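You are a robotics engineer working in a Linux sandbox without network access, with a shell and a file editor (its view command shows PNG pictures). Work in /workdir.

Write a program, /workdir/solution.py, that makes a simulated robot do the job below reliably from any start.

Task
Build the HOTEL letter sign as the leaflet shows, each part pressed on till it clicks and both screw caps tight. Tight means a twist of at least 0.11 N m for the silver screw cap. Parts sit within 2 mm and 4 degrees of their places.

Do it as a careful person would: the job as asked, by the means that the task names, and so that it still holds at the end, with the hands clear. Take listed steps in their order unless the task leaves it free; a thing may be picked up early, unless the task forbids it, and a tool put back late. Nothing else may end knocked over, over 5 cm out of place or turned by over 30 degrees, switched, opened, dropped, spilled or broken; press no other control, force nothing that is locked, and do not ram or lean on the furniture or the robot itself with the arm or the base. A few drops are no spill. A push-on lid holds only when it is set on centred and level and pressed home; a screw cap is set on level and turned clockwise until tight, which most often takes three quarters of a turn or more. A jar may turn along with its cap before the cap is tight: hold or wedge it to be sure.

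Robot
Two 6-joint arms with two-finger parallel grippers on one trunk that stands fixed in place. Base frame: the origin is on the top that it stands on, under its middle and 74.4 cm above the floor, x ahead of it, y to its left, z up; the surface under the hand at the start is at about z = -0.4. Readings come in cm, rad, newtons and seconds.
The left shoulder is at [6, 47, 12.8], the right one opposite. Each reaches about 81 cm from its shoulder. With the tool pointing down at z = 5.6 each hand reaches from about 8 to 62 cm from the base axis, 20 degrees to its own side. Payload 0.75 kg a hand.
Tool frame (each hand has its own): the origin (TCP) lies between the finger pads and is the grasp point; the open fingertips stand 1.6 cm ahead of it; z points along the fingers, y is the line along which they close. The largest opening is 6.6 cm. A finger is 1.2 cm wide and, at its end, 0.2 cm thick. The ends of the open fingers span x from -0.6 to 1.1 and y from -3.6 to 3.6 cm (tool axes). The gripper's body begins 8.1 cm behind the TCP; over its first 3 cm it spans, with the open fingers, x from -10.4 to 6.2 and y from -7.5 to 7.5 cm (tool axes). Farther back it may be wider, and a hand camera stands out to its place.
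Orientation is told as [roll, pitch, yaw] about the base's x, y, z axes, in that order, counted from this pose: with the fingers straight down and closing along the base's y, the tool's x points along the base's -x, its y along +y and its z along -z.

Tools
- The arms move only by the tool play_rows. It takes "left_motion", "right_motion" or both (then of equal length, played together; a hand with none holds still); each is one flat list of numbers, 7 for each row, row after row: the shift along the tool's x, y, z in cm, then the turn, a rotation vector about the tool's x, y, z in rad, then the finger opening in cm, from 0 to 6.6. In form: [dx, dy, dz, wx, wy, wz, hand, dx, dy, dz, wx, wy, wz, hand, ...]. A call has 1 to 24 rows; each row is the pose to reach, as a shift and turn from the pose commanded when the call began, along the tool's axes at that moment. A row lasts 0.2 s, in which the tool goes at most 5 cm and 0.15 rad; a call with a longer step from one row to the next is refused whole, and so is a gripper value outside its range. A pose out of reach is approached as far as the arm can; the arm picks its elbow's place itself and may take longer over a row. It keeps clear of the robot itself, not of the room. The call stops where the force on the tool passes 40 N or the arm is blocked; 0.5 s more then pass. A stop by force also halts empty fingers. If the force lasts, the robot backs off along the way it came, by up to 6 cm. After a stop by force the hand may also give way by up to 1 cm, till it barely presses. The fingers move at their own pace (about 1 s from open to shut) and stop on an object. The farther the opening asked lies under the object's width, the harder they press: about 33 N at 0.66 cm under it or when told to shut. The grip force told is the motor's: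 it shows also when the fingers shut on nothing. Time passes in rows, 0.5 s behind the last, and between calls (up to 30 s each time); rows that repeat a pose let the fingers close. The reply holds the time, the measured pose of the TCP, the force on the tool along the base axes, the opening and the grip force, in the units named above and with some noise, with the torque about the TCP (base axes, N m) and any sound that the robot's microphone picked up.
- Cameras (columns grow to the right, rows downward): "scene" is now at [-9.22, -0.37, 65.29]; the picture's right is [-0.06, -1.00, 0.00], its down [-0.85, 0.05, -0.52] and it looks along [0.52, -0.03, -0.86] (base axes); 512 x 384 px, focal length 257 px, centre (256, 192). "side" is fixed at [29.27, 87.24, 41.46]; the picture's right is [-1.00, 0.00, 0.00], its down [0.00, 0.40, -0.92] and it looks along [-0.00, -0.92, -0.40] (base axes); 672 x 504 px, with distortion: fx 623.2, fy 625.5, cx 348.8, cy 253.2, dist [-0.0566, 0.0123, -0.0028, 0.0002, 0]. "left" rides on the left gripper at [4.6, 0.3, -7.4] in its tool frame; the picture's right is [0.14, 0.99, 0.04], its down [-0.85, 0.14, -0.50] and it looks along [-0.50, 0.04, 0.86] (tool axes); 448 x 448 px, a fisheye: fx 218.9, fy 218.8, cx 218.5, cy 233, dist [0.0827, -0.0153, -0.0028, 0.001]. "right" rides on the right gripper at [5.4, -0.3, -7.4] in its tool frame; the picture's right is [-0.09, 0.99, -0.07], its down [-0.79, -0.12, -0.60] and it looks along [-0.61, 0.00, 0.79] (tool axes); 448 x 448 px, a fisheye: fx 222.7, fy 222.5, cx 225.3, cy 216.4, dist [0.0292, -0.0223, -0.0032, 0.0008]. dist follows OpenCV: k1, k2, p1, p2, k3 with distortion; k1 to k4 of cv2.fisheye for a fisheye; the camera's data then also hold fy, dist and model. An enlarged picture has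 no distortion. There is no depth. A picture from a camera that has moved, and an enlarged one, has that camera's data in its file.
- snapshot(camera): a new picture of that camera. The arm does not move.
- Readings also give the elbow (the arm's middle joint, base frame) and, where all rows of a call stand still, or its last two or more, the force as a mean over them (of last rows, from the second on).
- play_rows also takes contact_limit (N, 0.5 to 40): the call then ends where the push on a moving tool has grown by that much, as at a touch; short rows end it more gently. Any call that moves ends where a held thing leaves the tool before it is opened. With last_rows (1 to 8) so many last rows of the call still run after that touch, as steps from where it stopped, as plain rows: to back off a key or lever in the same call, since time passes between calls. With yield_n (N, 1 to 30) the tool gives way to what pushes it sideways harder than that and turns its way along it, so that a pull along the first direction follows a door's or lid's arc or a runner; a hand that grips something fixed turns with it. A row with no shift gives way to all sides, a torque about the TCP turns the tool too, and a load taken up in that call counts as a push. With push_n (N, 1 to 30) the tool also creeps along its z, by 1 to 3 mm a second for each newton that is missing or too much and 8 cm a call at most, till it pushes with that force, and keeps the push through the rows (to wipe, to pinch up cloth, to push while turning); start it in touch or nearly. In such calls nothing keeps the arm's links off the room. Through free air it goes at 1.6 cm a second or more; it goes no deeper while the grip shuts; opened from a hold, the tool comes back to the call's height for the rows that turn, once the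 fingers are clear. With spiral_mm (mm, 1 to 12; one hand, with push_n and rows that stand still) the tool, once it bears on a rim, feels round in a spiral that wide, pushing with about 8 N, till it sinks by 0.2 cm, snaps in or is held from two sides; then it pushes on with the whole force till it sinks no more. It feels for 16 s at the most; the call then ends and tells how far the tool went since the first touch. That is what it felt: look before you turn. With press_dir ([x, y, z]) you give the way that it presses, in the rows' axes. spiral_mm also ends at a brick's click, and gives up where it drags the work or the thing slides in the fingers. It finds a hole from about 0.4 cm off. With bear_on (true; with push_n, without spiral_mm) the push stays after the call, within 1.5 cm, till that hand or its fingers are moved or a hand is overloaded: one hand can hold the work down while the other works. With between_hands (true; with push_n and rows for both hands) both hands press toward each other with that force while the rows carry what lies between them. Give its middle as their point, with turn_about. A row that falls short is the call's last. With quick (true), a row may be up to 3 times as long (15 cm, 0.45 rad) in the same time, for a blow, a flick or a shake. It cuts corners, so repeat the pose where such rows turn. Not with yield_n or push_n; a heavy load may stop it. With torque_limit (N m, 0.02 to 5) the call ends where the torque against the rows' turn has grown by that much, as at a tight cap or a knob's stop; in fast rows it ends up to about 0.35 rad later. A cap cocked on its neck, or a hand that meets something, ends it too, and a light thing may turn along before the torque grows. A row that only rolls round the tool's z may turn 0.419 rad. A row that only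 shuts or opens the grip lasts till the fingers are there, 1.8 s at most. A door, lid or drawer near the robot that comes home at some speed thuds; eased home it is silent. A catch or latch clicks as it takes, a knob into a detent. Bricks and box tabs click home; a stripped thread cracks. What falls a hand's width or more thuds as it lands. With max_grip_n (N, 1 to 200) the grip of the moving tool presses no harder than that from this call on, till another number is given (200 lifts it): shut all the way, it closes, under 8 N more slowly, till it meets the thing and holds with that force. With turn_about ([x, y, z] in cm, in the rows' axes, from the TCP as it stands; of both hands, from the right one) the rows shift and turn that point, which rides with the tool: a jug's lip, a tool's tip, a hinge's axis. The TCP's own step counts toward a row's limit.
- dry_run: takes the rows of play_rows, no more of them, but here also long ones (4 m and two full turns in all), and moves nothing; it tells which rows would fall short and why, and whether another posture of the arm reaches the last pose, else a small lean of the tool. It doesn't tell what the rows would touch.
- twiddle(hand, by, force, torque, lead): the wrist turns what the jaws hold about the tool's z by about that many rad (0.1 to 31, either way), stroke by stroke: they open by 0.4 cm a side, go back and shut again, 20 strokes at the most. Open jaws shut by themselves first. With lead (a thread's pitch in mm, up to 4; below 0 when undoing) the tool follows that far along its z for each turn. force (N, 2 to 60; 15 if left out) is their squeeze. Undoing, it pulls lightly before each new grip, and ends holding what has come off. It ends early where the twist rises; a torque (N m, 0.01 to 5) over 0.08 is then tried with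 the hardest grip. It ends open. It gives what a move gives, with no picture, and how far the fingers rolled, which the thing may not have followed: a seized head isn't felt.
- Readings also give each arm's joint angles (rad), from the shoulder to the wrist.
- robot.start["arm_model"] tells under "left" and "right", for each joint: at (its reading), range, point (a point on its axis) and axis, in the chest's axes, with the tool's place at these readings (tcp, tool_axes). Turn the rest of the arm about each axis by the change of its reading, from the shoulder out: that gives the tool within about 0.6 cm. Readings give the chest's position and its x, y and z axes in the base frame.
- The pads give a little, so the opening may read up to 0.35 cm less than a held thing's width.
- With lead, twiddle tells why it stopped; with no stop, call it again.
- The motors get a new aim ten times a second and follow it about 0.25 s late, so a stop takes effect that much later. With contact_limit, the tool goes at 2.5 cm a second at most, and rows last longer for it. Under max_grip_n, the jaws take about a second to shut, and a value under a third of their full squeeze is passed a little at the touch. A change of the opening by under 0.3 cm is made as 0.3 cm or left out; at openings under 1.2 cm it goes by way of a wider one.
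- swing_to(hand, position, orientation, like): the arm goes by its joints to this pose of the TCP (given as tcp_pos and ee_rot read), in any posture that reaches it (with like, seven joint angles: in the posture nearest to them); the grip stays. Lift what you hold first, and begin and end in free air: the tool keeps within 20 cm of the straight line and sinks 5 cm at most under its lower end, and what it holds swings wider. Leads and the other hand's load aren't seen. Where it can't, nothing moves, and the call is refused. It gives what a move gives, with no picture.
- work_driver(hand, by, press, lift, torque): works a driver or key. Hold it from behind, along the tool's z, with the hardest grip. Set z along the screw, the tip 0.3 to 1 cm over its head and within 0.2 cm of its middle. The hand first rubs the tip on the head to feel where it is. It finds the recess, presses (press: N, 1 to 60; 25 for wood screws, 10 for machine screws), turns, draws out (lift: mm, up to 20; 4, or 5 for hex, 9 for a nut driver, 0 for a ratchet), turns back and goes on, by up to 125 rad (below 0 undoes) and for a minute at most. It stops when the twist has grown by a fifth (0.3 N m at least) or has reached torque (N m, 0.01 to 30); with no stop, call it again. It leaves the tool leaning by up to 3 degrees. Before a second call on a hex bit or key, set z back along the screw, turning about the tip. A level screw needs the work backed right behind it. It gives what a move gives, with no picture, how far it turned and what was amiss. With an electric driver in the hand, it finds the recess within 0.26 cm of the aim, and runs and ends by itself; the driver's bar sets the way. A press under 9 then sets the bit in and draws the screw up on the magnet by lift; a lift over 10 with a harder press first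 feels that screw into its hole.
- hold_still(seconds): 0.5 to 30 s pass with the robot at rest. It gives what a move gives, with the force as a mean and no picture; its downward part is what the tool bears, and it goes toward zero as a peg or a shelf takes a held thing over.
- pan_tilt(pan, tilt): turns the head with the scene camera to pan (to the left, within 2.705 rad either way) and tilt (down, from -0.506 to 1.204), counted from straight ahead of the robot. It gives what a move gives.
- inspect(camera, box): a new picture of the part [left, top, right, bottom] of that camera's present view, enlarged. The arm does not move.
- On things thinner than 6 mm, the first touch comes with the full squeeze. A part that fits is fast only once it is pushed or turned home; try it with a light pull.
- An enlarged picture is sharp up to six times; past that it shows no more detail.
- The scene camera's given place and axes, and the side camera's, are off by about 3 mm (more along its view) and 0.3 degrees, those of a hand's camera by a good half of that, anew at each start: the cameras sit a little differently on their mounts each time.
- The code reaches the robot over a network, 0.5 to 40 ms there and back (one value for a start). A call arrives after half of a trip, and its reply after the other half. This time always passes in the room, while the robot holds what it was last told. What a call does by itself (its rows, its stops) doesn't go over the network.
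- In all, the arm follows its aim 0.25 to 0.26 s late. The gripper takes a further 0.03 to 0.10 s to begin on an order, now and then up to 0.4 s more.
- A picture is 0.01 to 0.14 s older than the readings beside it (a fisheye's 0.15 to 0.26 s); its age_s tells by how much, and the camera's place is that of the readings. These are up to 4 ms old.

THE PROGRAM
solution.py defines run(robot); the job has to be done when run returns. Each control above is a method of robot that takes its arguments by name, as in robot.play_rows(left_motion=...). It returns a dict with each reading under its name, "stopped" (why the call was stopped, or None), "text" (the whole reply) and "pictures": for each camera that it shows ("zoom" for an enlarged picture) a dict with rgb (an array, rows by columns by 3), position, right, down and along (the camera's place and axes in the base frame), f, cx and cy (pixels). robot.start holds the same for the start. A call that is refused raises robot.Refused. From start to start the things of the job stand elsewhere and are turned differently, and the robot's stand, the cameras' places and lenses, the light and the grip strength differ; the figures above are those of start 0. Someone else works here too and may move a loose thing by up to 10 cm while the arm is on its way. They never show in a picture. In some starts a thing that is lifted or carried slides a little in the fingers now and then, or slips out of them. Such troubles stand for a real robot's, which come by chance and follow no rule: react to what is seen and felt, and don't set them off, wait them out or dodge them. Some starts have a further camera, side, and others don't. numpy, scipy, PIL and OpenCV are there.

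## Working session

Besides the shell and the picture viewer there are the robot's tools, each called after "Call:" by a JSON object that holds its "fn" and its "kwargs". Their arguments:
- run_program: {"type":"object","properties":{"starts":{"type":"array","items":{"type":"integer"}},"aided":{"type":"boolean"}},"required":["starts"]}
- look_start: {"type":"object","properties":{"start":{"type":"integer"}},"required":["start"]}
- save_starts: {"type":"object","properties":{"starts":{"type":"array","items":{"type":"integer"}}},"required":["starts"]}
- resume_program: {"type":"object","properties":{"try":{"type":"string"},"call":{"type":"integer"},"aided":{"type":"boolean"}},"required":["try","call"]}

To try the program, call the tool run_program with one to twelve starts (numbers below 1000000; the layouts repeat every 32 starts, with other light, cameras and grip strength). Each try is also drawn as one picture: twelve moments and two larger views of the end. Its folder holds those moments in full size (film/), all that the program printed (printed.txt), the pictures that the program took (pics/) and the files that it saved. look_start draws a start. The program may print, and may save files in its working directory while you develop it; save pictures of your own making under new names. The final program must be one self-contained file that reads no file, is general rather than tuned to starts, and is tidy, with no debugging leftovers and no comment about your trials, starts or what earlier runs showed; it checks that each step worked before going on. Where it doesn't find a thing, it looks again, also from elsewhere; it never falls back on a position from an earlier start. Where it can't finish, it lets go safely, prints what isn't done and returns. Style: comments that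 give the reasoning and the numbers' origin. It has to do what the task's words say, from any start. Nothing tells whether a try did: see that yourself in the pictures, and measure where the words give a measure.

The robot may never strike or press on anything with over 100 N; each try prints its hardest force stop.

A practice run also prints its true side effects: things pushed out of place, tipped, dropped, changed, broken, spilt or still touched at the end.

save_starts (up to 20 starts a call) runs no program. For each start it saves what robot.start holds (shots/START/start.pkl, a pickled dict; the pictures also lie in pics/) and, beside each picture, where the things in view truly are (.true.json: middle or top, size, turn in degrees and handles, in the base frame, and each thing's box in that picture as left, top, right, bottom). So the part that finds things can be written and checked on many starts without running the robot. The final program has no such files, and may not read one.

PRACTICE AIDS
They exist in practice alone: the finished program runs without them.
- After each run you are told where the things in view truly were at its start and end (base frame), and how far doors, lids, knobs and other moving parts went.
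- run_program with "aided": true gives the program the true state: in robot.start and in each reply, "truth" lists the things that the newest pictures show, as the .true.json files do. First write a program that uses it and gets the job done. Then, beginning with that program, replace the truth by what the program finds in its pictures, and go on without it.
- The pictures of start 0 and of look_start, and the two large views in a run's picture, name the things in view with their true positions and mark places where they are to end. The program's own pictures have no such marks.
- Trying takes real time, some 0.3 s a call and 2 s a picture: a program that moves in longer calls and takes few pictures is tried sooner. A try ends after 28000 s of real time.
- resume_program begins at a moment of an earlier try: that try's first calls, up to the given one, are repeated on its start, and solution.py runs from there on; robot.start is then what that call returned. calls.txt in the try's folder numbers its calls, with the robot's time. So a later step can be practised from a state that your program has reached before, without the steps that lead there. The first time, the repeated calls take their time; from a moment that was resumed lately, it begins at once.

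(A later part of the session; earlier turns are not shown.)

Call:
{"fn": "run_program", "kwargs": {"starts": [2021,2005,2051,2022,2026,2033,2052,2024], "aided": true}}

```text
start 2021: the program ran to its end; ended at 1272 s after 568 calls; force stops 0; side effects: none; picture: runs/055_start2021/film.png
truly, at the start (base frame, cm): grey light module middle [41.1, 40.1, 1.0], turned -3.0 degrees; grey light module middle [50.9, 22.9, 1.1], turned 132.0 degrees; grey light module middle [45.4, 18.4, 1.0], turned -173.0 degrees; grey light module middle [48.8, 13.2, 1.1], turned 64.0 degrees; grey light module middle [51.1, -0.1, 1.0], turned -85.0 degrees; white letter h block middle [40.7, 10.7, 1.7], turned 112.0 degrees; white letter o block middle [42.3, 3.8, 1.7], turned -69.0 degrees; white letter t block middle [35.1, 39.7, 1.7], turned 93.0 degrees; white letter e block middle [38.0, 28.5, 1.7], turned 109.0 degrees; white letter l block middle [40.3, 19.1, 1.7], turned -57.0 degrees; yellow letter h face middle [46.2, -36.0, 0.9], turned -2.0 degrees; yellow letter o face middle [43.3, -4.1, 0.9], turned 120.0 degrees; yellow letter t face middle [29.1, -33.3, 0.9], turned 141.0 degrees; yellow letter e face middle [43.2, -14.7, 0.9], turned 114.0 degrees; yellow letter l face middle [44.0, -22.5, 0.9], turned 51.0 degrees; red light bar middle [50.3, -12.5, 1.2], turned 94.0 degrees
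truly, at the end (base frame, cm): grey light module middle [29.2, -12.0, 1.8], turned 93.0 degrees; grey light module middle [27.7, 19.0, 1.8], turned 93.0 degrees; grey light module middle [28.1, 11.2, 1.8], turned 93.0 degrees; grey light module middle [41.0, 10.7, 3.2], turned 174.0 degrees; grey light module middle [28.6, 1.7, 1.8], turned -87.0 degrees; white letter h block middle [40.7, 10.7, 1.7], turned 112.0 degrees; white letter o block middle [42.3, 3.8, 1.7], turned -69.0 degrees; white letter t block middle [34.8, 39.7, 1.7], turned 94.0 degrees; white letter e block middle [8.4, -17.7, 0.8], turned -126.0 degrees; white letter l block middle [40.2, 19.2, 1.7], turned -56.0 degrees; yellow letter h face middle [46.2, -36.0, 0.9], turned -2.0 degrees; yellow letter o face middle [43.3, -4.1, 0.9], turned 120.0 degrees; yellow letter t face middle [29.1, -33.3, 0.9], turned 141.0 degrees; yellow letter e face middle [43.2, -14.7, 0.9], turned 114.0 degrees; yellow letter l face middle [44.0, -22.5, 0.9], turned 51.0 degrees; red light bar middle [50.3, -12.5, 1.2], turned 94.0 degrees
Not done: module 4, block 1, block 2, block 3, block 4, block 5, face 1, face 2, face 3, face 4, face 5, bar 1, cap 1, cap 2

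start 2005: the program ran to its end; ended at 981 s after 474 calls; force stops 0; side effects: none; picture: runs/055_start2005/film.png
truly, at the start (base frame, cm): grey light module middle [35.1, 25.4, 1.3], turned -76.0 degrees; grey light module middle [47.5, 16.6, 1.3], turned 136.0 degrees; grey light module middle [45.9, 9.5, 1.3], turned 43.0 degrees; grey light module middle [34.6, -22.4, 1.3], turned 175.0 degrees; grey light module middle [46.2, -5.1, 1.3], turned -141.0 degrees; white letter h block middle [39.7, 1.6, 1.9], turned 89.0 degrees; white letter o block middle [40.2, -6.5, 1.9], turned 26.0 degrees; white letter t block middle [50.0, 34.3, 1.4], turned 127.0 degrees; white letter e block middle [38.5, 18.9, 1.9], turned 97.0 degrees; white letter l block middle [36.9, 11.4, 1.9], turned -102.0 degrees; yellow letter h face middle [17.4, -37.5, 1.0], turned -173.0 degrees; yellow letter o face middle [37.9, -15.3, 1.1], turned 84.0 degrees; yellow letter t face middle [43.4, -23.9, 1.1], turned -163.0 degrees; yellow letter e face middle [46.2, -46.1, 0.8], turned -68.0 degrees; yellow letter l face middle [36.4, -40.1, 1.1], turned -93.0 degrees; red light bar middle [49.0, -20.4, 1.4], turned 94.0 degrees
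truly, at the end (base frame, cm): grey light module middle [26.4, 2.1, 2.0], turned -89.0 degrees; grey light module middle [26.1, 9.5, 2.0], turned -89.0 degrees; grey light module middle [26.6, -7.0, 2.0], turned 92.0 degrees; grey light module middle [32.1, -14.2, 2.6], turned 89.0 degrees; grey light module middle [26.8, -12.7, 2.0], turned -87.0 degrees; white letter h block middle [39.7, 1.6, 1.9], turned 89.0 degrees; white letter o block middle [40.2, -6.5, 1.9], turned 26.0 degrees; white letter t block middle [50.0, 34.4, 1.4], turned 127.0 degrees; white letter e block middle [38.5, 18.9, 1.9], turned 97.0 degrees; white letter l block middle [36.9, 11.4, 1.9], turned -102.0 degrees; yellow letter h face middle [13.3, -15.1, 0.3], turned -173.0 degrees; yellow letter o face middle [37.9, -15.3, 1.1], turned 84.0 degrees; yellow letter t face middle [43.4, -23.9, 1.1], turned -163.0 degrees; yellow letter e face middle [10.4, -24.3, 0.3], turned 13.0 degrees; yellow letter l face middle [36.4, -40.1, 1.1], turned -93.0 degrees; red light bar middle [49.0, -20.4, 1.4], turned 94.0 degrees
Not done: module 5, block 1, block 2, block 3, block 4, block 5, face 1, face 2, face 3, face 4, face 5, bar 1, cap 1, cap 2

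start 2051: the program ran to its end; ended at 2339 s after 1404 calls; force stops 0; side effects: none; picture: runs/055_start2051/film.png
truly, at the start (base frame, cm): grey light module middle [51.7, 33.0, 0.8], turned -18.0 degrees; grey light module middle [50.9, 20.5, 0.8], turned 17.0 degrees; grey light module middle [50.5, 13.9, 0.8], turned 136.0 degrees; grey light module middle [48.6, 6.7, 0.8], turned 91.0 degrees; grey light module middle [49.7, 3.0, 0.8], turned -156.0 degrees; white letter h block middle [40.1, 27.5, 1.4], turned 98.0 degrees; white letter o block middle [40.2, 9.4, 1.4], turned -108.0 degrees; white letter t block middle [34.9, 36.6, 1.4], turned -64.0 degrees; white letter e block middle [42.5, 19.0, 1.4], turned -98.0 degrees; white letter l block middle [39.4, 1.4, 1.4], turned 84.0 degrees; yellow letter h face middle [36.1, -32.3, 0.6], turned 67.0 degrees; yellow letter o face middle [39.7, -6.0, 0.6], turned -110.0 degrees; yellow letter t face middle [38.4, -22.2, 0.6], turned 132.0 degrees; yellow letter e face middle [22.8, -36.0, 0.6], turned -51.0 degrees; yellow letter l face middle [40.0, -13.4, 0.6], turned -97.0 degrees; red light bar middle [47.6, -9.4, 0.7], turned -87.0 degrees
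truly, at the end (base frame, cm): grey light module middle [28.3, 0.9, 1.5], turned -93.0 degrees; grey light module middle [28.6, 10.0, 1.5], turned 87.0 degrees; grey light module middle [28.1, -4.7, 1.5], turned -92.0 degrees; grey light module middle [28.9, 17.4, 1.5], turned -93.0 degrees; grey light module middle [27.9, -12.1, 1.5], turned 88.0 degrees; white letter h block middle [28.8, 15.7, 2.5], turned 88.0 degrees; white letter o block middle [28.6, 8.3, 2.5], turned 87.0 degrees; white letter t block middle [28.3, 0.9, 2.5], turned -94.0 degrees; white letter e block middle [28.0, -6.5, 2.5], turned -92.0 degrees; white letter l block middle [27.8, -13.9, 2.5], turned -92.0 degrees; yellow letter h face middle [28.8, 15.7, 3.8], turned -93.0 degrees; yellow letter o face middle [28.6, 8.3, 3.8], turned -94.0 degrees; yellow letter t face middle [28.3, 0.9, 3.8], turned -94.0 degrees; yellow letter e face middle [28.0, -6.5, 3.8], turned -92.0 degrees; yellow letter l face middle [27.8, -13.9, 3.8], turned -93.0 degrees; red light bar middle [22.4, 1.1, 1.6], turned 88.0 degrees
The sign is built.

start 2022: the program ran to its end; ended at 1954 s after 1192 calls; force stops 0; side effects: none; picture: runs/055_start2022/film.png
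truly, at the start (base frame, cm): grey light module middle [48.8, 32.0, 0.9], turned -147.0 degrees; grey light module middle [49.7, 21.6, 1.0], turned 167.0 degrees; grey light module middle [50.1, 10.7, 1.0], turned -61.0 degrees; grey light module middle [47.4, 7.7, 0.9], turned -147.0 degrees; grey light module middle [53.0, -6.0, 0.9], turned 121.0 degrees; white letter h block middle [41.5, 5.1, 1.6], turned -162.0 degrees; white letter o block middle [41.3, 21.9, 1.6], turned -124.0 degrees; white letter t block middle [41.5, 13.5, 1.6], turned -91.0 degrees; white letter e block middle [45.1, -2.3, 1.6], turned -72.0 degrees; white letter l block middle [30.5, 34.2, 1.6], turned 14.0 degrees; yellow letter h face middle [47.2, -34.1, 0.8], turned -179.0 degrees; yellow letter o face middle [42.9, -12.3, 0.8], turned 88.0 degrees; yellow letter t face middle [45.8, -24.0, 0.8], turned 22.0 degrees; yellow letter e face middle [28.5, -39.5, 0.8], turned -174.0 degrees; yellow letter l face middle [36.9, -40.1, 0.8], turned -89.0 degrees; red light bar middle [50.3, -19.7, 1.1], turned 89.0 degrees
truly, at the end (base frame, cm): grey light module middle [30.4, -10.3, 1.7], turned -84.0 degrees; grey light module middle [28.9, 5.1, 1.7], turned 95.0 degrees; grey light module middle [28.2, 12.8, 1.7], turned 95.0 degrees; grey light module middle [31.1, -18.0, 1.7], turned 95.0 degrees; grey light module middle [29.8, -4.4, 1.7], turned 95.0 degrees; white letter h block middle [28.4, 11.0, 2.8], turned -84.0 degrees; white letter o block middle [29.1, 3.3, 2.8], turned -85.0 degrees; white letter t block middle [29.8, -4.4, 2.8], turned -85.0 degrees; white letter e block middle [30.5, -12.1, 2.8], turned -84.0 degrees; white letter l block middle [31.3, -19.8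, 2.8], turned -84.0 degrees; yellow letter h face middle [28.4, 11.0, 4.2], turned -84.0 degrees; yellow letter o face middle [29.1, 3.3, 4.2], turned 96.0 degrees; yellow letter t face middle [29.8, -4.4, 4.2], turned -84.0 degrees; yellow letter e face middle [30.5, -12.1, 4.2], turned -84.0 degrees; yellow letter l face middle [31.3, -19.8, 4.2], turned -84.0 degrees; red light bar middle [23.7, -5.0, 1.8], turned 95.0 degrees
The sign is built.

start 2026: the program ran to its end; ended at 2294 s after 1391 calls; force stops 0; side effects: none; picture: runs/055_start2026/film.png
truly, at the start (base frame, cm): grey light module middle [47.1, 33.2, 0.4], turned -135.0 degrees; grey light module middle [48.0, 17.0, 1.3], turned 37.0 degrees; grey light module middle [50.0, 6.3, 1.2], turned 58.0 degrees; grey light module middle [48.4, -0.6, 1.3], turned 112.0 degrees; grey light module middle [47.4, -8.7, 1.2], turned 159.0 degrees; white letter h block middle [39.7, 2.5, 1.9], turned 83.0 degrees; white letter o block middle [37.6, -5.5, 1.9], turned -36.0 degrees; white letter t block middle [53.6, 22.1, 1.7], turned -107.0 degrees; white letter e block middle [39.1, 10.7, 1.9], turned 73.0 degrees; white letter l block middle [36.5, 23.9, 1.9], turned 105.0 degrees; yellow letter h face middle [44.3, -45.0, 0.8], turned -159.0 degrees; yellow letter o face middle [21.7, -38.8, 1.1], turned -115.0 degrees; yellow letter t face middle [39.0, -13.6, 1.1], turned 86.0 degrees; yellow letter e face middle [33.9, -35.8, 1.1], turned 132.0 degrees; yellow letter l face middle [38.3, -22.8, 1.1], turned 151.0 degrees; red light bar middle [46.1, -24.1, 1.4], turned 78.0 degrees
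truly, at the end (base frame, cm): grey light module middle [28.2, 3.1, 2.0], turned -91.0 degrees; grey light module middle [28.4, 10.4, 2.0], turned 89.0 degrees; grey light module middle [28.0, -11.4, 2.0], turned -92.0 degrees; grey light module middle [27.9, -18.6, 2.0], turned 89.0 degrees; grey light module middle [28.1, -5.8, 2.0], turned -91.0 degrees; white letter h block middle [28.3, 8.7, 3.0], turned 89.0 degrees; white letter o block middle [28.2, 1.4, 3.0], turned -91.0 degrees; white letter t block middle [28.1, -5.8, 3.0], turned -91.0 degrees; white letter e block middle [28.0, -13.1, 3.0], turned -92.0 degrees; white letter l block middle [27.9, -20.4, 3.0], turned -91.0 degrees; yellow letter h face middle [18.0, 7.3, 0.9], turned -4.0 degrees; yellow letter o face middle [28.2, 1.4, 4.3], turned -91.0 degrees; yellow letter t face middle [28.1, -5.8, 4.3], turned -92.0 degrees; yellow letter e face middle [27.8, -20.2, 4.5], turned -93.0 degrees; yellow letter l face middle [34.0, -14.3, 1.8], turned 119.0 degrees; red light bar middle [46.2, -24.0, 1.4], turned 78.0 degrees
Not done: face 1, face 5, bar 1, cap 1, cap 2

start 2033: the program ran to its end; ended at 1937 s after 1200 calls; force stops 0; side effects: none; picture: runs/055_start2033/film.png
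truly, at the start (base frame, cm): grey light module middle [47.2, 25.3, 1.1], turned -53.0 degrees; grey light module middle [48.7, 17.3, 1.1], turned -100.0 degrees; grey light module middle [48.0, 12.2, 1.1], turned -137.0 degrees; grey light module middle [47.9, 5.3, 1.1], turned -44.0 degrees; grey light module middle [49.7, -8.8, 1.1], turned 166.0 degrees; white letter h block middle [39.9, 3.0, 1.7], turned 2.0 degrees; white letter o block middle [41.7, -4.9, 1.7], turned -91.0 degrees; white letter t block middle [42.8, 34.7, 1.3], turned -104.0 degrees; white letter e block middle [39.9, 21.8, 1.7], turned 53.0 degrees; white letter l block middle [40.4, 11.6, 1.7], turned 104.0 degrees; yellow letter h face middle [33.2, -45.1, 0.6], turned 145.0 degrees; yellow letter o face middle [47.9, -39.7, 0.9], turned 95.0 degrees; yellow letter t face middle [20.0, -35.3, 0.9], turned -114.0 degrees; yellow letter e face middle [40.2, -14.9, 0.9], turned -82.0 degrees; yellow letter l face middle [39.4, -23.0, 0.9], turned 98.0 degrees; red light bar middle [48.3, -22.0, 1.2], turned 97.0 degrees
truly, at the end (base frame, cm): grey light module middle [28.0, -5.5, 1.8], turned -87.0 degrees; grey light module middle [27.4, 11.3, 1.8], turned 92.0 degrees; grey light module middle [27.7, 3.8, 1.8], turned -88.0 degrees; grey light module middle [28.2, -11.3, 1.8], turned -88.0 degrees; grey light module middle [28.4, -18.8, 1.8], turned -88.0 degrees; white letter h block middle [27.5, 9.5, 2.9], turned -88.0 degrees; white letter o block middle [27.7, 2.0, 2.9], turned 92.0 degrees; white letter t block middle [28.0, -5.5, 2.9], turned -88.0 degrees; white letter e block middle [28.2, -13.0, 2.9], turned -87.0 degrees; white letter l block middle [28.4, -20.6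, 2.9], turned -87.0 degrees; yellow letter h face middle [27.5, 9.5, 4.2], turned 92.0 degrees; yellow letter o face middle [27.7, 2.0, 4.2], turned 93.0 degrees; yellow letter t face middle [28.0, -5.5, 4.2], turned -88.0 degrees; yellow letter e face middle [28.2, -13.0, 4.2], turned -86.0 degrees; yellow letter l face middle [28.4, -20.6, 4.2], turned -87.0 degrees; red light bar middle [22.0, -5.7, 1.9], turned 92.0 degrees
The sign is built.

start 2052: the program ran to its end; ended at 1957 s after 1158 calls; force stops 0; side effects: none; picture: runs/055_start2052/film.png
truly, at the start (base frame, cm): grey light module middle [41.5, 19.1, 1.4], turned 130.0 degrees; grey light module middle [50.5, 17.3, 1.4], turned 1.0 degrees; grey light module middle [50.6, 12.3, 1.4], turned -114.0 degrees; grey light module middle [50.3, 3.5, 1.4], turned 53.0 degrees; grey light module middle [50.2, -0.5, 1.4], turned 42.0 degrees; white letter h block middle [42.5, 3.8, 2.0], turned 12.0 degrees; white letter o block middle [43.9, -4.5, 2.0], turned 86.0 degrees; white letter t block middle [40.9, 32.9, 2.0], turned -176.0 degrees; white letter e block middle [51.5, 37.1, 1.2], turned -140.0 degrees; white letter l block middle [39.2, 11.4, 2.0], turned 116.0 degrees; yellow letter h face middle [46.1, -41.5, 1.0], turned -137.0 degrees; yellow letter o face middle [42.8, -19.3, 1.2], turned -79.0 degrees; yellow letter t face middle [41.8, -12.1, 1.2], turned 91.0 degrees; yellow letter e face middle [29.9, -40.8, 1.2], turned -67.0 degrees; yellow letter l face middle [44.9, -29.4, 1.2], turned -95.0 degrees; red light bar middle [50.8, -18.3, 1.3], turned -80.0 degrees
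truly, at the end (base frame, cm): grey light module middle [31.1, -10.6, 2.1], turned -84.0 degrees; grey light module middle [29.7, 3.8, 2.1], turned 95.0 degrees; grey light module middle [30.6, -5.1, 2.1], turned 96.0 degrees; grey light module middle [29.1, 11.0, 2.1], turned 96.0 degrees; grey light module middle [31.8, -17.8, 2.1], turned -84.0 degrees; white letter h block middle [29.2, 9.3, 3.1], turned -83.0 degrees; white letter o block middle [29.9, 2.1, 3.1], turned -85.0 degrees; white letter t block middle [30.6, -5.1, 3.1], turned -84.0 degrees; white letter e block middle [31.3, -12.3, 3.1], turned -84.0 degrees; white letter l block middle [32.0, -19.5, 3.1], turned -84.0 degrees; yellow letter h face middle [29.2, 9.3, 4.4], turned 96.0 degrees; yellow letter o face middle [29.9, 2.1, 4.4], turned -84.0 degrees; yellow letter t face middle [30.6, -5.1, 4.4], turned -84.0 degrees; yellow letter e face middle [31.3, -12.3, 4.4], turned -84.0 degrees; yellow letter l face middle [32.0, -19.5, 4.4], turned -84.0 degrees; red light bar middle [24.9, -5.7, 2.2], turned 96.0 degrees
The sign is built.

start 2024: the program ran to its end; ended at 1563 s after 1010 calls; force stops 0; side effects: none; picture: runs/055_start2024/film.png
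truly, at the start (base frame, cm): grey light module middle [58.2, 50.6, 1.6], turned 43.0 degrees; grey light module middle [56.0, 38.7, 1.6], turned 99.0 degrees; grey light module middle [54.3, 32.8, 1.6], turned -95.0 degrees; grey light module middle [55.4, 20.1, 1.6], turned -6.0 degrees; grey light module middle [50.2, 17.9, 1.6], turned -146.0 degrees; white letter h block middle [44.1, 26.5, 2.2], turned -97.0 degrees; white letter o block middle [42.5, 17.9, 2.2], turned -139.0 degrees; white letter t block middle [41.6, 52.9, 2.2], turned 137.0 degrees; white letter e block middle [44.3, 43.1, 2.2], turned -104.0 degrees; white letter l block middle [46.1, 35.2, 2.2], turned 89.0 degrees; yellow letter h face middle [43.8, 8.8, 1.4], turned 81.0 degrees; yellow letter o face middle [40.9, 0.5, 1.4], turned 61.0 degrees; yellow letter t face middle [34.5, -17.6, 1.4], turned -23.0 degrees; yellow letter e face middle [20.5, -14.2, 1.4], turned 134.0 degrees; yellow letter l face middle [40.1, -7.1, 1.4], turned -97.0 degrees; red light bar middle [51.4, 1.4, 1.7], turned 83.0 degrees
truly, at the end (base frame, cm): grey light module middle [33.0, 35.4, 2.3], turned 84.0 degrees; grey light module middle [31.4, 18.6, 2.3], turned -95.0 degrees; grey light module middle [30.8, 12.9, 2.2], turned 85.0 degrees; grey light module middle [32.3, 27.9, 2.2], turned 85.0 degrees; grey light module middle [30.1, 5.4, 2.3], turned 84.0 degrees; white letter h block middle [32.8, 33.6, 3.3], turned -95.0 degrees; white letter o block middle [32.1, 26.1, 3.3], turned -94.0 degrees; white letter t block middle [31.4, 18.6, 3.3], turned -96.0 degrees; white letter e block middle [30.6, 11.1, 3.3], turned -94.0 degrees; white letter l block middle [29.9, 3.6, 3.3], turned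 -95.0 degrees; yellow letter h face middle [32.8, 33.6, 4.7], turned 85.0 degrees; yellow letter o face middle [32.1, 26.1, 4.7], turned -93.0 degrees; yellow letter t face middle [31.4, 18.6, 4.7], turned -95.0 degrees; yellow letter e face middle [30.6, 11.1, 4.7], turned -93.0 degrees; yellow letter l face middle [29.9, 3.6, 4.7], turned -95.0 degrees; red light bar middle [25.4, 19.2, 2.4], turned 84.0 degrees
The sign is built.
```

```bash
cd /workdir && ./dr 055
```

```text
== runs/055_start2005 drops 2
 424 MISHAP the fingers didn't get the part
 492 MISHAP the part isn't where it was
      x2
 563 MISHAP there is no way to grasp the module
 636 MISHAP the part isn't where it was
      x5
 981 END Not done: module 5, block 1, block 2, block 3, block 4, block 5, face 1, face 2, face 3, face 4, face
== runs/055_start2021 drops 2
 481 MISHAP the part isn't where it was
      x2
 651 MISHAP there is no way to grasp the module
 742 MISHAP the part isn't where it was
      x4
1161 MISHAP there is no way to grasp the module
1272 END Not done: module 4, block 1, block 2, block 3, block 4, block 5, face 1, face 2, face 3, face 4, face
== runs/055_start2022 drops 13
 538 MISHAP the part has to come out again
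1294 TRUTH h face [18.8  0.2  1.2] [5.5, 7.9, 1.0] found None
== runs/055_start2024 drops 11
 375 MISHAP the fingers didn't get the part
== runs/055_start2026 drops 10
 203 MISHAP the part has to come out again
      x2
1392 MISHAP the fingers didn't get the part
1508 MISHAP a fitted part has come loose
1569 MISHAP the fingers didn't get the part
1651 MISHAP the part isn't in its seat
      x2
1671 MISHAP the part has to come out again
1708 MISHAP the fingers don't get round the part
      x2
1820 TRUTH h face [18.   7.3  0.9] [5.2, 7.4, 0.9] found None
1904 MISHAP the part isn't in its seat
      x2
1952 MISHAP the part has to come out again
2084 MISHAP the part isn't in its seat
2126 MISHAP the part isn't where it was
      x3
2256 MISHAP the part isn't in its seat
2263 MISHAP the part has to come out again
2263 END Not done: face 1, face 5, bar 1, cap 1, cap 2
== runs/055_start2033 drops 14
== runs/055_start2051 drops 13
 410 MISHAP the part isn't where it was
      x2
 675 TRUTH t block [33.6 18.9  4.2] [5.3, 7.6, 2.6] found None
1285 MISHAP the part isn't in its seat
      x2
1306 MISHAP the part has to come out again
2041 MISHAP the fingers didn't get the part
2055 MISHAP the part isn't where it was
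== runs/055_start2052 drops 9
 494 MISHAP the part isn't where it was
1068 MISHAP the fingers didn't get the part
```

```bash
cd /workdir && ls && wc -l src/*.py && cat dr && cat chk && ls runs | tail -30
```

```text
build.py
cal.pkl
cal.sh
cal2.pkl
cal3.pkl
chk
cols.npy
crop
crop2
dev.py
dr
e1.py
ed.py
ends.py
lg
log.txt
mont.py
ms
o1
o1.txt
o176.pkl
o2
o2.txt
p1.py
pics
pk
plates.pkl
res
runs
seg
settle.txt
shots
solution.py
src
src_019
src_022
src_025
src_029
src_032
src_036
src_043
src_045
st.py
start0
stats.py
t1.py
t10.py
t11.py
t12.py
t13.py
t14.py
t15.py
t16.py
t17.py
t18.py
t19.py
t2.py
t20.py
t21.py
t22.py
t23.py
t24.py
t25.py
t26.py
t27.py
t28.py
t29.py
t3.py
t30.py
t31.py
t32.py
t33.py
t34.py
t35.py
t36.py
t37.py
t38.py
t39.py
t4.py
t40.py
t41.py
t42.py
t43.py
t44.py
t45.py
t46.py
t47.py
t48.py
t49.py
t5.py
t50.py
t51.py
t52.py
t53.py
t54.py
t55.py
t56.py
t57.py
t58.py
t59.py
t6.py
t60.py
t61.py
t62.py
t63.py
t64.py
t65.py
t66.py
t67.py
t68.py
t69.py
t7.py
t70.py
t71.py
t8.py
t9.py
v
worlds.pkl
x
   167 src/a_geom.py
   324 src/b_shapes.py
   170 src/c_fit.py
   160 src/d_chain.py
   270 src/e_arm.py
   221 src/f_survey.py
   331 src/g_bench.py
   256 src/h_plan.py
   283 src/i_job.py
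   206 src/j_run.py
  2388 total
#!/bin/bash
for d in runs/$1_*; do echo "== $d drops $(grep -c DROP $d/log.txt)"; grep -E "TRUTH.*None|MISHAP|END N" $d/log.txt | grep -v "MISHAP dropped" | sed -e 's/yellow letter //;s/white letter //;s/grey light //;s/array//;s/; the commanded.*//' | awk '{k=$0; sub(/^ *[0-9]+ /,"",k); if(k==p){n++} else {if(n) print "      x" n+1; n=0; print}; p=k}' | cut -c1-110; done
#!/bin/bash
./ms $1; python3 t31.py $1; python3 t44.py | grep ^$1; for d in runs/$1_*; do echo -n "$(( $(grep -c 'HEARD.*snap' $d/log.txt) - $(grep -c 'HEARD.*pop' $d/log.txt) )) "; done; echo; python3 t45.py $1 | awk '{printf "%s:%s,%s ",$2,$(NF-1),$NF}'; echo
045_start168
045_start169
045_start170
045_start171
045_start172
045_start173
045_start174
045_start175
045_start176
045_start177
050_start169
050_start2012
050_start2019
050_start2027
050_start2030
050_start2032
050_start2047
050_start2062
051_start2012
052_start2012
053_start2059
054_start2059
055_start2005
055_start2021
055_start2022
055_start2024
055_start2026
055_start2033
055_start2051
055_start2052
```

```bash
cd /workdir && cat src/g_bench.py
```

```text
# --------------------------------------------------------------------------
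# What is known about the bench
# --------------------------------------------------------------------------

KINDS = ("bar", "block", "face", "module", "cap")  # in the order of search: least mistakable first
KIT = ([("bar", "")] + [(kind, letter) for kind in ("block", "face") for letter in LETTERS]
       + [("module", "")] * 5 + [("cap", "")] * 2)


def rolled(T, quarters):
    """A module's or bar's pose, turned about its long axis."""
    return T @ pose(turn=(0, quarters * np.pi / 2, 0))


def grey_patches(view, grey):
    """Places on the bench that look grey or white, and their colours."""
    points = Relief.points(0)[120:560:12, 120:1000:12]
    colours = view.sample(view.project(points))
    plain = tints(colours, grey)["block"] > 0.99
    return points[plain], colours[plain]


class Bench:
    """The plate, its surroundings, and the loose and the seated parts."""

    def __init__(self, view, plate, scale):
        self.scale, self.shapes = scale, kit_shapes(scale)
        self.plate = Body(self.shapes["plate", ""], plate, "plate")
        self.mat = Body(self.shapes["mat", ""], plate, "mat")
        self.room = surroundings(plate, scale)
        self.loose, self.seated, self.refuted = [], [], []
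        self.level = plate[2, 3] - SIZE["plate_z"] * scale
        self.grey = table_grey(view)
        self.patches, self.colours = grey_patches(view, self.grey)
        self.floor = Relief(-9, [self.mat] + self.room).heights
        self.cluttered = 0
        survey = self.search(view, KINDS[:3])
        pixels = survey.above.project(Relief.points(self.level))
        self.cluttered = survey.above.sample(pixels, survey.clutter())

    def sign(self, but=None):
        return [body for body in [self.plate] + self.seated if body is not but]

    def things(self, but=None):
        return self.sign(but) + [part for part in self.loose if part is not but]

    def relief(self, but=None):
        """What a hand has to clear. Other people's things are taken to be 4 cm high."""
        return Relief(self.floor + 4 * self.cluttered, self.things(but))

    def grey_in(self, view):
        """The table's grey as a view would show it: each camera has its own colour cast."""
        pixels = view.project(self.patches)
        pairs = np.array([view.sample(pixels), self.colours]) + 10
        new, old = pairs[:, view.shows(pixels) & (abs(pairs - 160) < 95).all((0, 2))]
        gain = np.median(unit(new / old), 0) if len(new) > 10 else np.ones(3)
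        return (self.grey + 10) * gain / gain[1] - 10

    def missing(self):
        keys = list(KIT)
        for part in self.loose + self.seated:
            keys.remove((part.kind, part.letter))
        return keys

    def free_seats(self, part):
        """The poses in which a part might stick in the sign, after a vain try or a fall."""
        taken = [other.seat for other in self.seated if other.kind == part.kind]
        numbers = [LETTERS.index(part.letter)] if part.letter else range(KIT.count((part.kind, "")))
        # A module may also lie on one edge in its slot.
        rolls = dict(module=(0, 0.5, 1.5, 2, 2.5, 3.5), bar=(0, 2)).get(part.kind, (0,))
        return [rolled(T, quarters) for i in numbers if i not in taken
                for T in seats_of(self, part.kind, i) for quarters in rolls]

    def review(self, view):
        """Checks in a new panorama where everything is, and forgets what isn't there."""
        fit = fit_body(view, self.plate, self.things(self.plate), spread((0.3, 0.3, 0.01), (1e-4, 1e-4, 0.01)))
        if fit.score > 0.7:
            for part in self.seated:
                part.T = fit.T @ inv(self.plate.T) @ part.T
            self.plate.T = fit.T
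        suspects = [part for part in self.seated if part.was_fast and not part.fast]
        if suspects or len(self.seated) == len(KIT):
            for part in [part for part in self.seated if self.is_gone(view, part)]:
                self.seated.remove(part)
                for suspect in suspects if part.fast else ():
                    suspect.fast = True
        found = [self.find_again(view, part) for part in self.loose]
        self.loose = apart([pair for pair in found if pair[1] > least_score(pair[0].kind)], 0)

    def is_gone(self, view, part):
        """Whether a part should show in its seat and doesn't; there it would score over 0.75."""
        others = self.things(part)
        return (len(own_edges(view, part, others)[0]) > 30
                and fit_body(view, part, others, spread(0.1, 0.02)).score < 0.6)

    def unseat(self, part):
        self.seated.remove(part)
        self.loose.append(part)

    def find_again(self, view, part):
        """Like identify. A part left at its seat is more likely stuck in it than lying on it."""
        others = self.things(part)
        found, score = self.identify(view, part, others, Relief(self.floor, others))
        if part.seat is not None or score < least_score(part.kind) + 0.1:
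            propped, better = self.identify(view, part, others, None)
            if better > score + (0.1 if part.seat is None else -0.05):
                return propped, better
        return found, score

    def search(self, view, kinds=KINDS):
        """Looks for the missing parts: lying as usual, then on other faces. Only then
        does it take doubtful finds, and last of all parts that are propped up."""
        survey = Survey(view, self.mat, self.level, self.grey_in(view))
        found = collections.defaultdict(list)
        survey.area = survey.free = survey.beside(
            self.room, survey.area & (Relief(self.cluttered, []).under(survey.floor) == 0))
        survey.rule_out(self.loose, self.sign() + self.room + [self.mat])
        for way, kind in itertools.product(("usual", "other", "doubtful", "propped"), kinds):
            least = least_score(kind) + 0.12 * (way in ("usual", "other"))
            while True:
                for key in dict.fromkeys(self.missing()):
                    if key[0] == kind and way != "doubtful":
                        found[kind] += self.try_guesses(survey, key, way)
                # An L is most of a T or an E, so a spot goes to the letter that fits best.
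                known = len(self.loose)
                for part, score in sorted(found[kind], key=lambda pair: -pair[1]):
                    if (kind, part.letter) in self.missing():
                        self.loose += apart([(part, score)], least, self.loose)
                if len(self.loose) == known:
                    break
                survey.rule_out(self.loose[known:])
        return survey

    def try_guesses(self, survey, key, way):
        """Fits a part at the survey's guesses until it has enough sure finds. Gives (part, score) pairs."""
        part, others, found = Body(self.shapes[key], None, *key), self.things(), []
        ground = None if way == "propped" else Relief(self.floor, others)
        twins = [body for body in others if (body.kind, body.letter) == key]
        if ground:
            guesses = survey.guesses(part, way, survey.free)[:dict(module=100, cap=30).get(part.kind, 8)]
        else:
            area = survey.beside(twins, survey.area)
            guesses = [leaned(survey.view, part.at(T), others + [self.mat])
                       for turns, count in (("usual", 6), ("propped", 8), ("other", 3))
                       for T in survey.guesses(part, turns, area)[:count]]
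        cores = [apply(body.T, body.shape.core) for body in twins]
        for T in guesses + self.free_seats(part) * (way == "usual"):
            # Twice not there for the hand camera: something else looks like the part.
            if sum(other == key and norm(T[:3, 3] - spot) < 1.5 for other, spot in self.refuted) < 2:
                guess, score = self.identify(survey.view, part.at(T), others, ground)
                if part.letter and way == "usual" and 0.45 < score < 0.78:
                    guess, score = self.find_again(survey.view, guess)  # a mere corner may be on the mat
                # Odd poses have to fit better, and so do finds on top of other parts' edges.
                perched = guess.points()[:, 2].min() > self.plate.T[2, 3] + 0.5
                # A find that hides a known part of its kind is that part, taken to be nearer.
                if all(hidden(survey.view.T[:3, 3], core, [guess]).mean() < 0.4 for core in cores):
                    found.append((guess, score - 0.1 * (way != "usual") - 0.1 * perched))
            if len(apart(found, 0.8, self.loose)) == self.missing().count(key) and part.letter not in ("T", "L"):
                break
        return found

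    def refute(self, part):
        self.loose.remove(part)
        self.refuted.append(((part.kind, part.letter), part.T[:3, 3]))

    def identify(self, view, part, others, ground):
        """Fits a part near where it is thought to lie, on the ground if one is given, and
        settles which way up it is. Gives the part as found and a score from 0 to 1."""
        seats = [raised(T, 0.1) for T in self.free_seats(part) if norm((T - part.T)[:3, 3]) < 2]

        def fitted(T):
            fit = fit_resting(view, part.at(T), others, ground) if ground else fit_propped(view, part.at(T), others)
            for seat in sorted(seats, key=lambda seat: norm(gap(seat, T)))[:1]:
                roll = 0.1 if part.kind == "module" else 0.02
                sunk = fit_body(view, part.at(seat), others, spread((0.15, 0.15, 0.1), (0.02, roll, 0.01), seat))
                # In its seat a part scores over 0.75, though a pose on top of the seat may look as good.
                if sunk.score > max(0.72, fit.score - 0.12):
                    return sunk
            return fit

        fit, tops = fitted(part.T), part.tops
        if part.kind == "bar" or part.kind == "module" and 0.55 < fit.score < 0.8 and tops[0] <= 0:
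            other = fitted(rolled(part.T, 1))
            if other.score > fit.score + 0.05 * tops[0]:
                fit, tops = other, np.zeros(4)
        if part.kind == "cap" and fit.score < 0.8 and is_near(view, part):
            turns = resting_turns("cap", "", "usual") + resting_turns("cap", "", "other")
            other = max((fitted(pose(part.T[:3, 3]) @ turn) for turn in turns), key=lambda f: f.score)
            fit = other if other.score > max(fit.score + 0.12, 0.75) else fit
        if part.kind == "module":
            tops = seen_leds(view, part.at(fit.T), others, self.scale)
            # Unless seen otherwise, the LEDs are not underneath: that way it would rock.
            quarters = np.argmax(tops - [0.7 * (rolled(fit.T, k)[2, 2] < -0.7) for k in range(4)])
            if quarters:
                fit, tops = fitted(rolled(fit.T, quarters)), np.roll(tops, -quarters)
            if seats and tops[0] < 0.7:
                fit.score -= 0.17                  # but for the LEDs, an empty slot scores up to 0.82
        part = part.at(fit.T)
        part.tops = tops
        if not ground and part.seat is None:
            part.T = leaned(view, part, others + [self.mat])
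        holes = self.shapes.get((part.kind, part.letter, "holes"))
        if holes and fit.score > 0.6:
            part.T = right_way_up(view, part, holes, others)
        core = apply(part.T, part.shape.core)
        pixels = view.project(core[~hidden(view.T[:3, 3], core, others)])
        tint = tints(view.sample(pixels[view.shows(pixels)]), self.grey_in(view))[part.kind]
        # From close by, edges tell more than colours do: the hand's shade is lit by the mat.
        coloured = max(ramp(tint.sum() / (len(tint) + 1), 0.2, 0.6), 0.8 * is_near(view, part))
        # Any bundle of long lines fits most of a module's edges, but not its ends.
        return part, fit.score * coloured * ramp(fit.count, 5, 20) * ramp(fit.worst, 0.15, 0.5)


def least_score(kind):
    """Parts score over 0.8 and chance under 0.65, but a cap mirrors the ground and shows faintly."""
    return 0.55 if kind == "cap" else 0.68


def apart(found, least, known=()):
    """Of (part, score) pairs, the good parts that overlap no known or better one, best first."""
    parts = []
    for part, score in sorted(found, key=lambda pair: -pair[1]):
        points = np.vstack([part.points(), apply(part.T, part.shape.core)])
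        if score > least and all(other.distance(points).min() > -0.2 for other in [*known, *parts]):
            parts.append(part)
    return parts


def seen_leds(view, module, others, scale):
    """Updates what is known of a module's faces. The LEDs are yellower than what is on
    either side of them: by 11 % at least even under glare, still by 5 % seen edge on."""
    eye, tops = view.T[:3, 3], module.tops.copy()
    spots = scale * np.array([(x, side * SIZE["led_y"] + y, SIZE["module_z"] / 2 + 0.06)
                              for side in (-1, 1) for y in (-0.6, -0.12, 0.12, 0.6)
                              for x in (-0.15, 0, 0.15)])
    for k in range(4):
        T = rolled(module.T, k)
        points = apply(T, spots)
        pixels = view.project(points)
        clear = (view.shows(pixels) & ~hidden(eye, points, others)).reshape(2, -1).all(1)
        r, g, b = np.log(view.sample(pixels).reshape(2, 4, 3, 3).mean(2) + 10).T
        if clear.any():
            yellow = ([-0.5, 0.5, 0.5, -0.5] @ ((r + g) / 2 - b))[clear].min()
            facing = T[:3, 2] @ unit(eye - points.mean(0))
            if yellow > 0.035 + 0.025 * max(facing, 0):
                tops[k] += ramp(facing, -0.12, 0.2) * (1 - tops[k])
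            else:
                tops[k] -= ramp(facing, 0, 0.3) * (1 + tops[k])
    return tops


def right_way_up(view, part, holes, others):
    """A letter's or cap's pose, flipped if the side that shows isn't the one that should."""
    flipped = part.T @ flip(part.letter)
    facing = part.T[:3, 2] @ unit((view.T - part.T)[:3, 3])
    T = part.T if facing > 0 else flipped
    points, tangents = own_edges(view, Body(holes, T), others)
    if len(points) < 6 or abs(facing) < 0.3:
        return part.T
    # Holes score over 0.65, a plain top under 0.4.
    score = refine(view, points, tangents, T, T, np.linalg.inv(spread(0.05, 0.01)), (3, 2, 2)).score
    return flipped if (score > 0.55 if facing > 0 else score < 0.2) else part.T


def is_near(view, part):
    return norm((part.T - view.T)[:3, 3]) < 18


def leaned(view, body, solids):
    """A pose slid along the line of sight until the body touches something. From
    close by a picture tells the distance, too; then it is only kept from sinking in."""
    lifts = np.arange(max(-6, TABLE_Z - 0.1 - body.points()[:, 2].min()), 8, 0.1)
    points = body.points()[::4] + lifts[:, None, None] * view.rising(body.T)
    depths = -np.min([solid.distance(points).min(1) for solid in solids
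                      if solid.distance(body.T[:3, 3]) < body.shape.radius + 6], 0, initial=0)
    costs = depths + 0.1 * lifts + 0.4 * abs(lifts) * is_near(view, body)
    return pose(lifts[costs.argmin()] * view.rising(body.T)) @ body.T


def fit_propped(view, body, others):
    """Fits a part whose ends may be 5 mm off in any direction. A leaning letter may be further
    off still: seen edge on, it looks much the same however it is turned."""
    def fitted(T, ends):
        levers = norm(body.shape.half * (1 - np.eye(3)))
        return fit_body(view, body.at(T), others, spread(ends / 2, np.minimum(0.25, ends / levers), T))

    fit = fitted(body.T, 0.5)
    if body.letter and fit.score < 0.85:
        far = fitted(fitted(body.T, 1.1).T, 0.5)
        if far.score > max(fit.score + 0.05, 0.8):
            return far
    return fit


def fit_resting(view, body, others, ground, shift=0.25, turn=0.07):
    """Fits a part that lies on something, level or tipped over an edge.

    A picture tells distance poorly, so the part is slid along the line of
    sight until it touches the ground.
    """
    def outline(T):
        # Shrunk a little, so that what merely stands beside it doesn't count.
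        arms = body.shape.points[::2] @ T[:3, :3].T
        return arms - 0.2 * unit(arms * [1, 1, 0])

    def grounded(T):
        ways = np.arange(-3, 6, 0.02)[:, None] * view.rising(T)
        points = T[:3, 3] + outline(T) + ways[:, None]
        return pose(ways[((ground.under(points) > points[..., 2]).sum(1) <= 1).argmax()]) @ T

    T = grounded(levelled(body.T))
    arms = outline(T)
    heights = ground.under(T[:3, 3] + arms)
    fit = fit_body(view, body.at(T), others, spread((shift, shift, 0.01), (0.003, 0.003, turn)))
    if np.ptp(heights) > 0.2:
        # It takes the slope that lets its centre of mass lie lowest; that is near its middle.
        slopes = np.mgrid[-0.6:0.61:0.03, -0.6:0.61:0.03].reshape(2, -1).T
        middle = (heights - arms[:, 2] - slopes @ arms[:, :2].T).max(1)
        # It looks the same if its points rise along the line of sight, which turns it as well.
        yaws = np.cross(arms, view.rising(T))[:, 2] @ arms[:, :2] / (arms[:, :2] ** 2).sum()
        yaw = yaws @ np.cross(gap(T, body.T)[3:], UP)[:2]
        for a, b in {tuple(slopes[np.argmin(middle + slopes @ arm[:2] * 0.3)]) for arm in arms[::9]}:
            if np.hypot(a, b) > 0.05:
                start = grounded(moved(T, np.r_[0, 0, 0, b, -a, yaw + yaws @ (a, b)]))
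                tipped = fit_body(view, body.at(start), others, spread((shift, shift, 0.01), (0.05, 0.05, turn)))
                tipped.score -= 0.02
                fit = max(fit, tipped, key=lambda f: f.score)
    fit.T = grounded(fit.T)
    return fit
```

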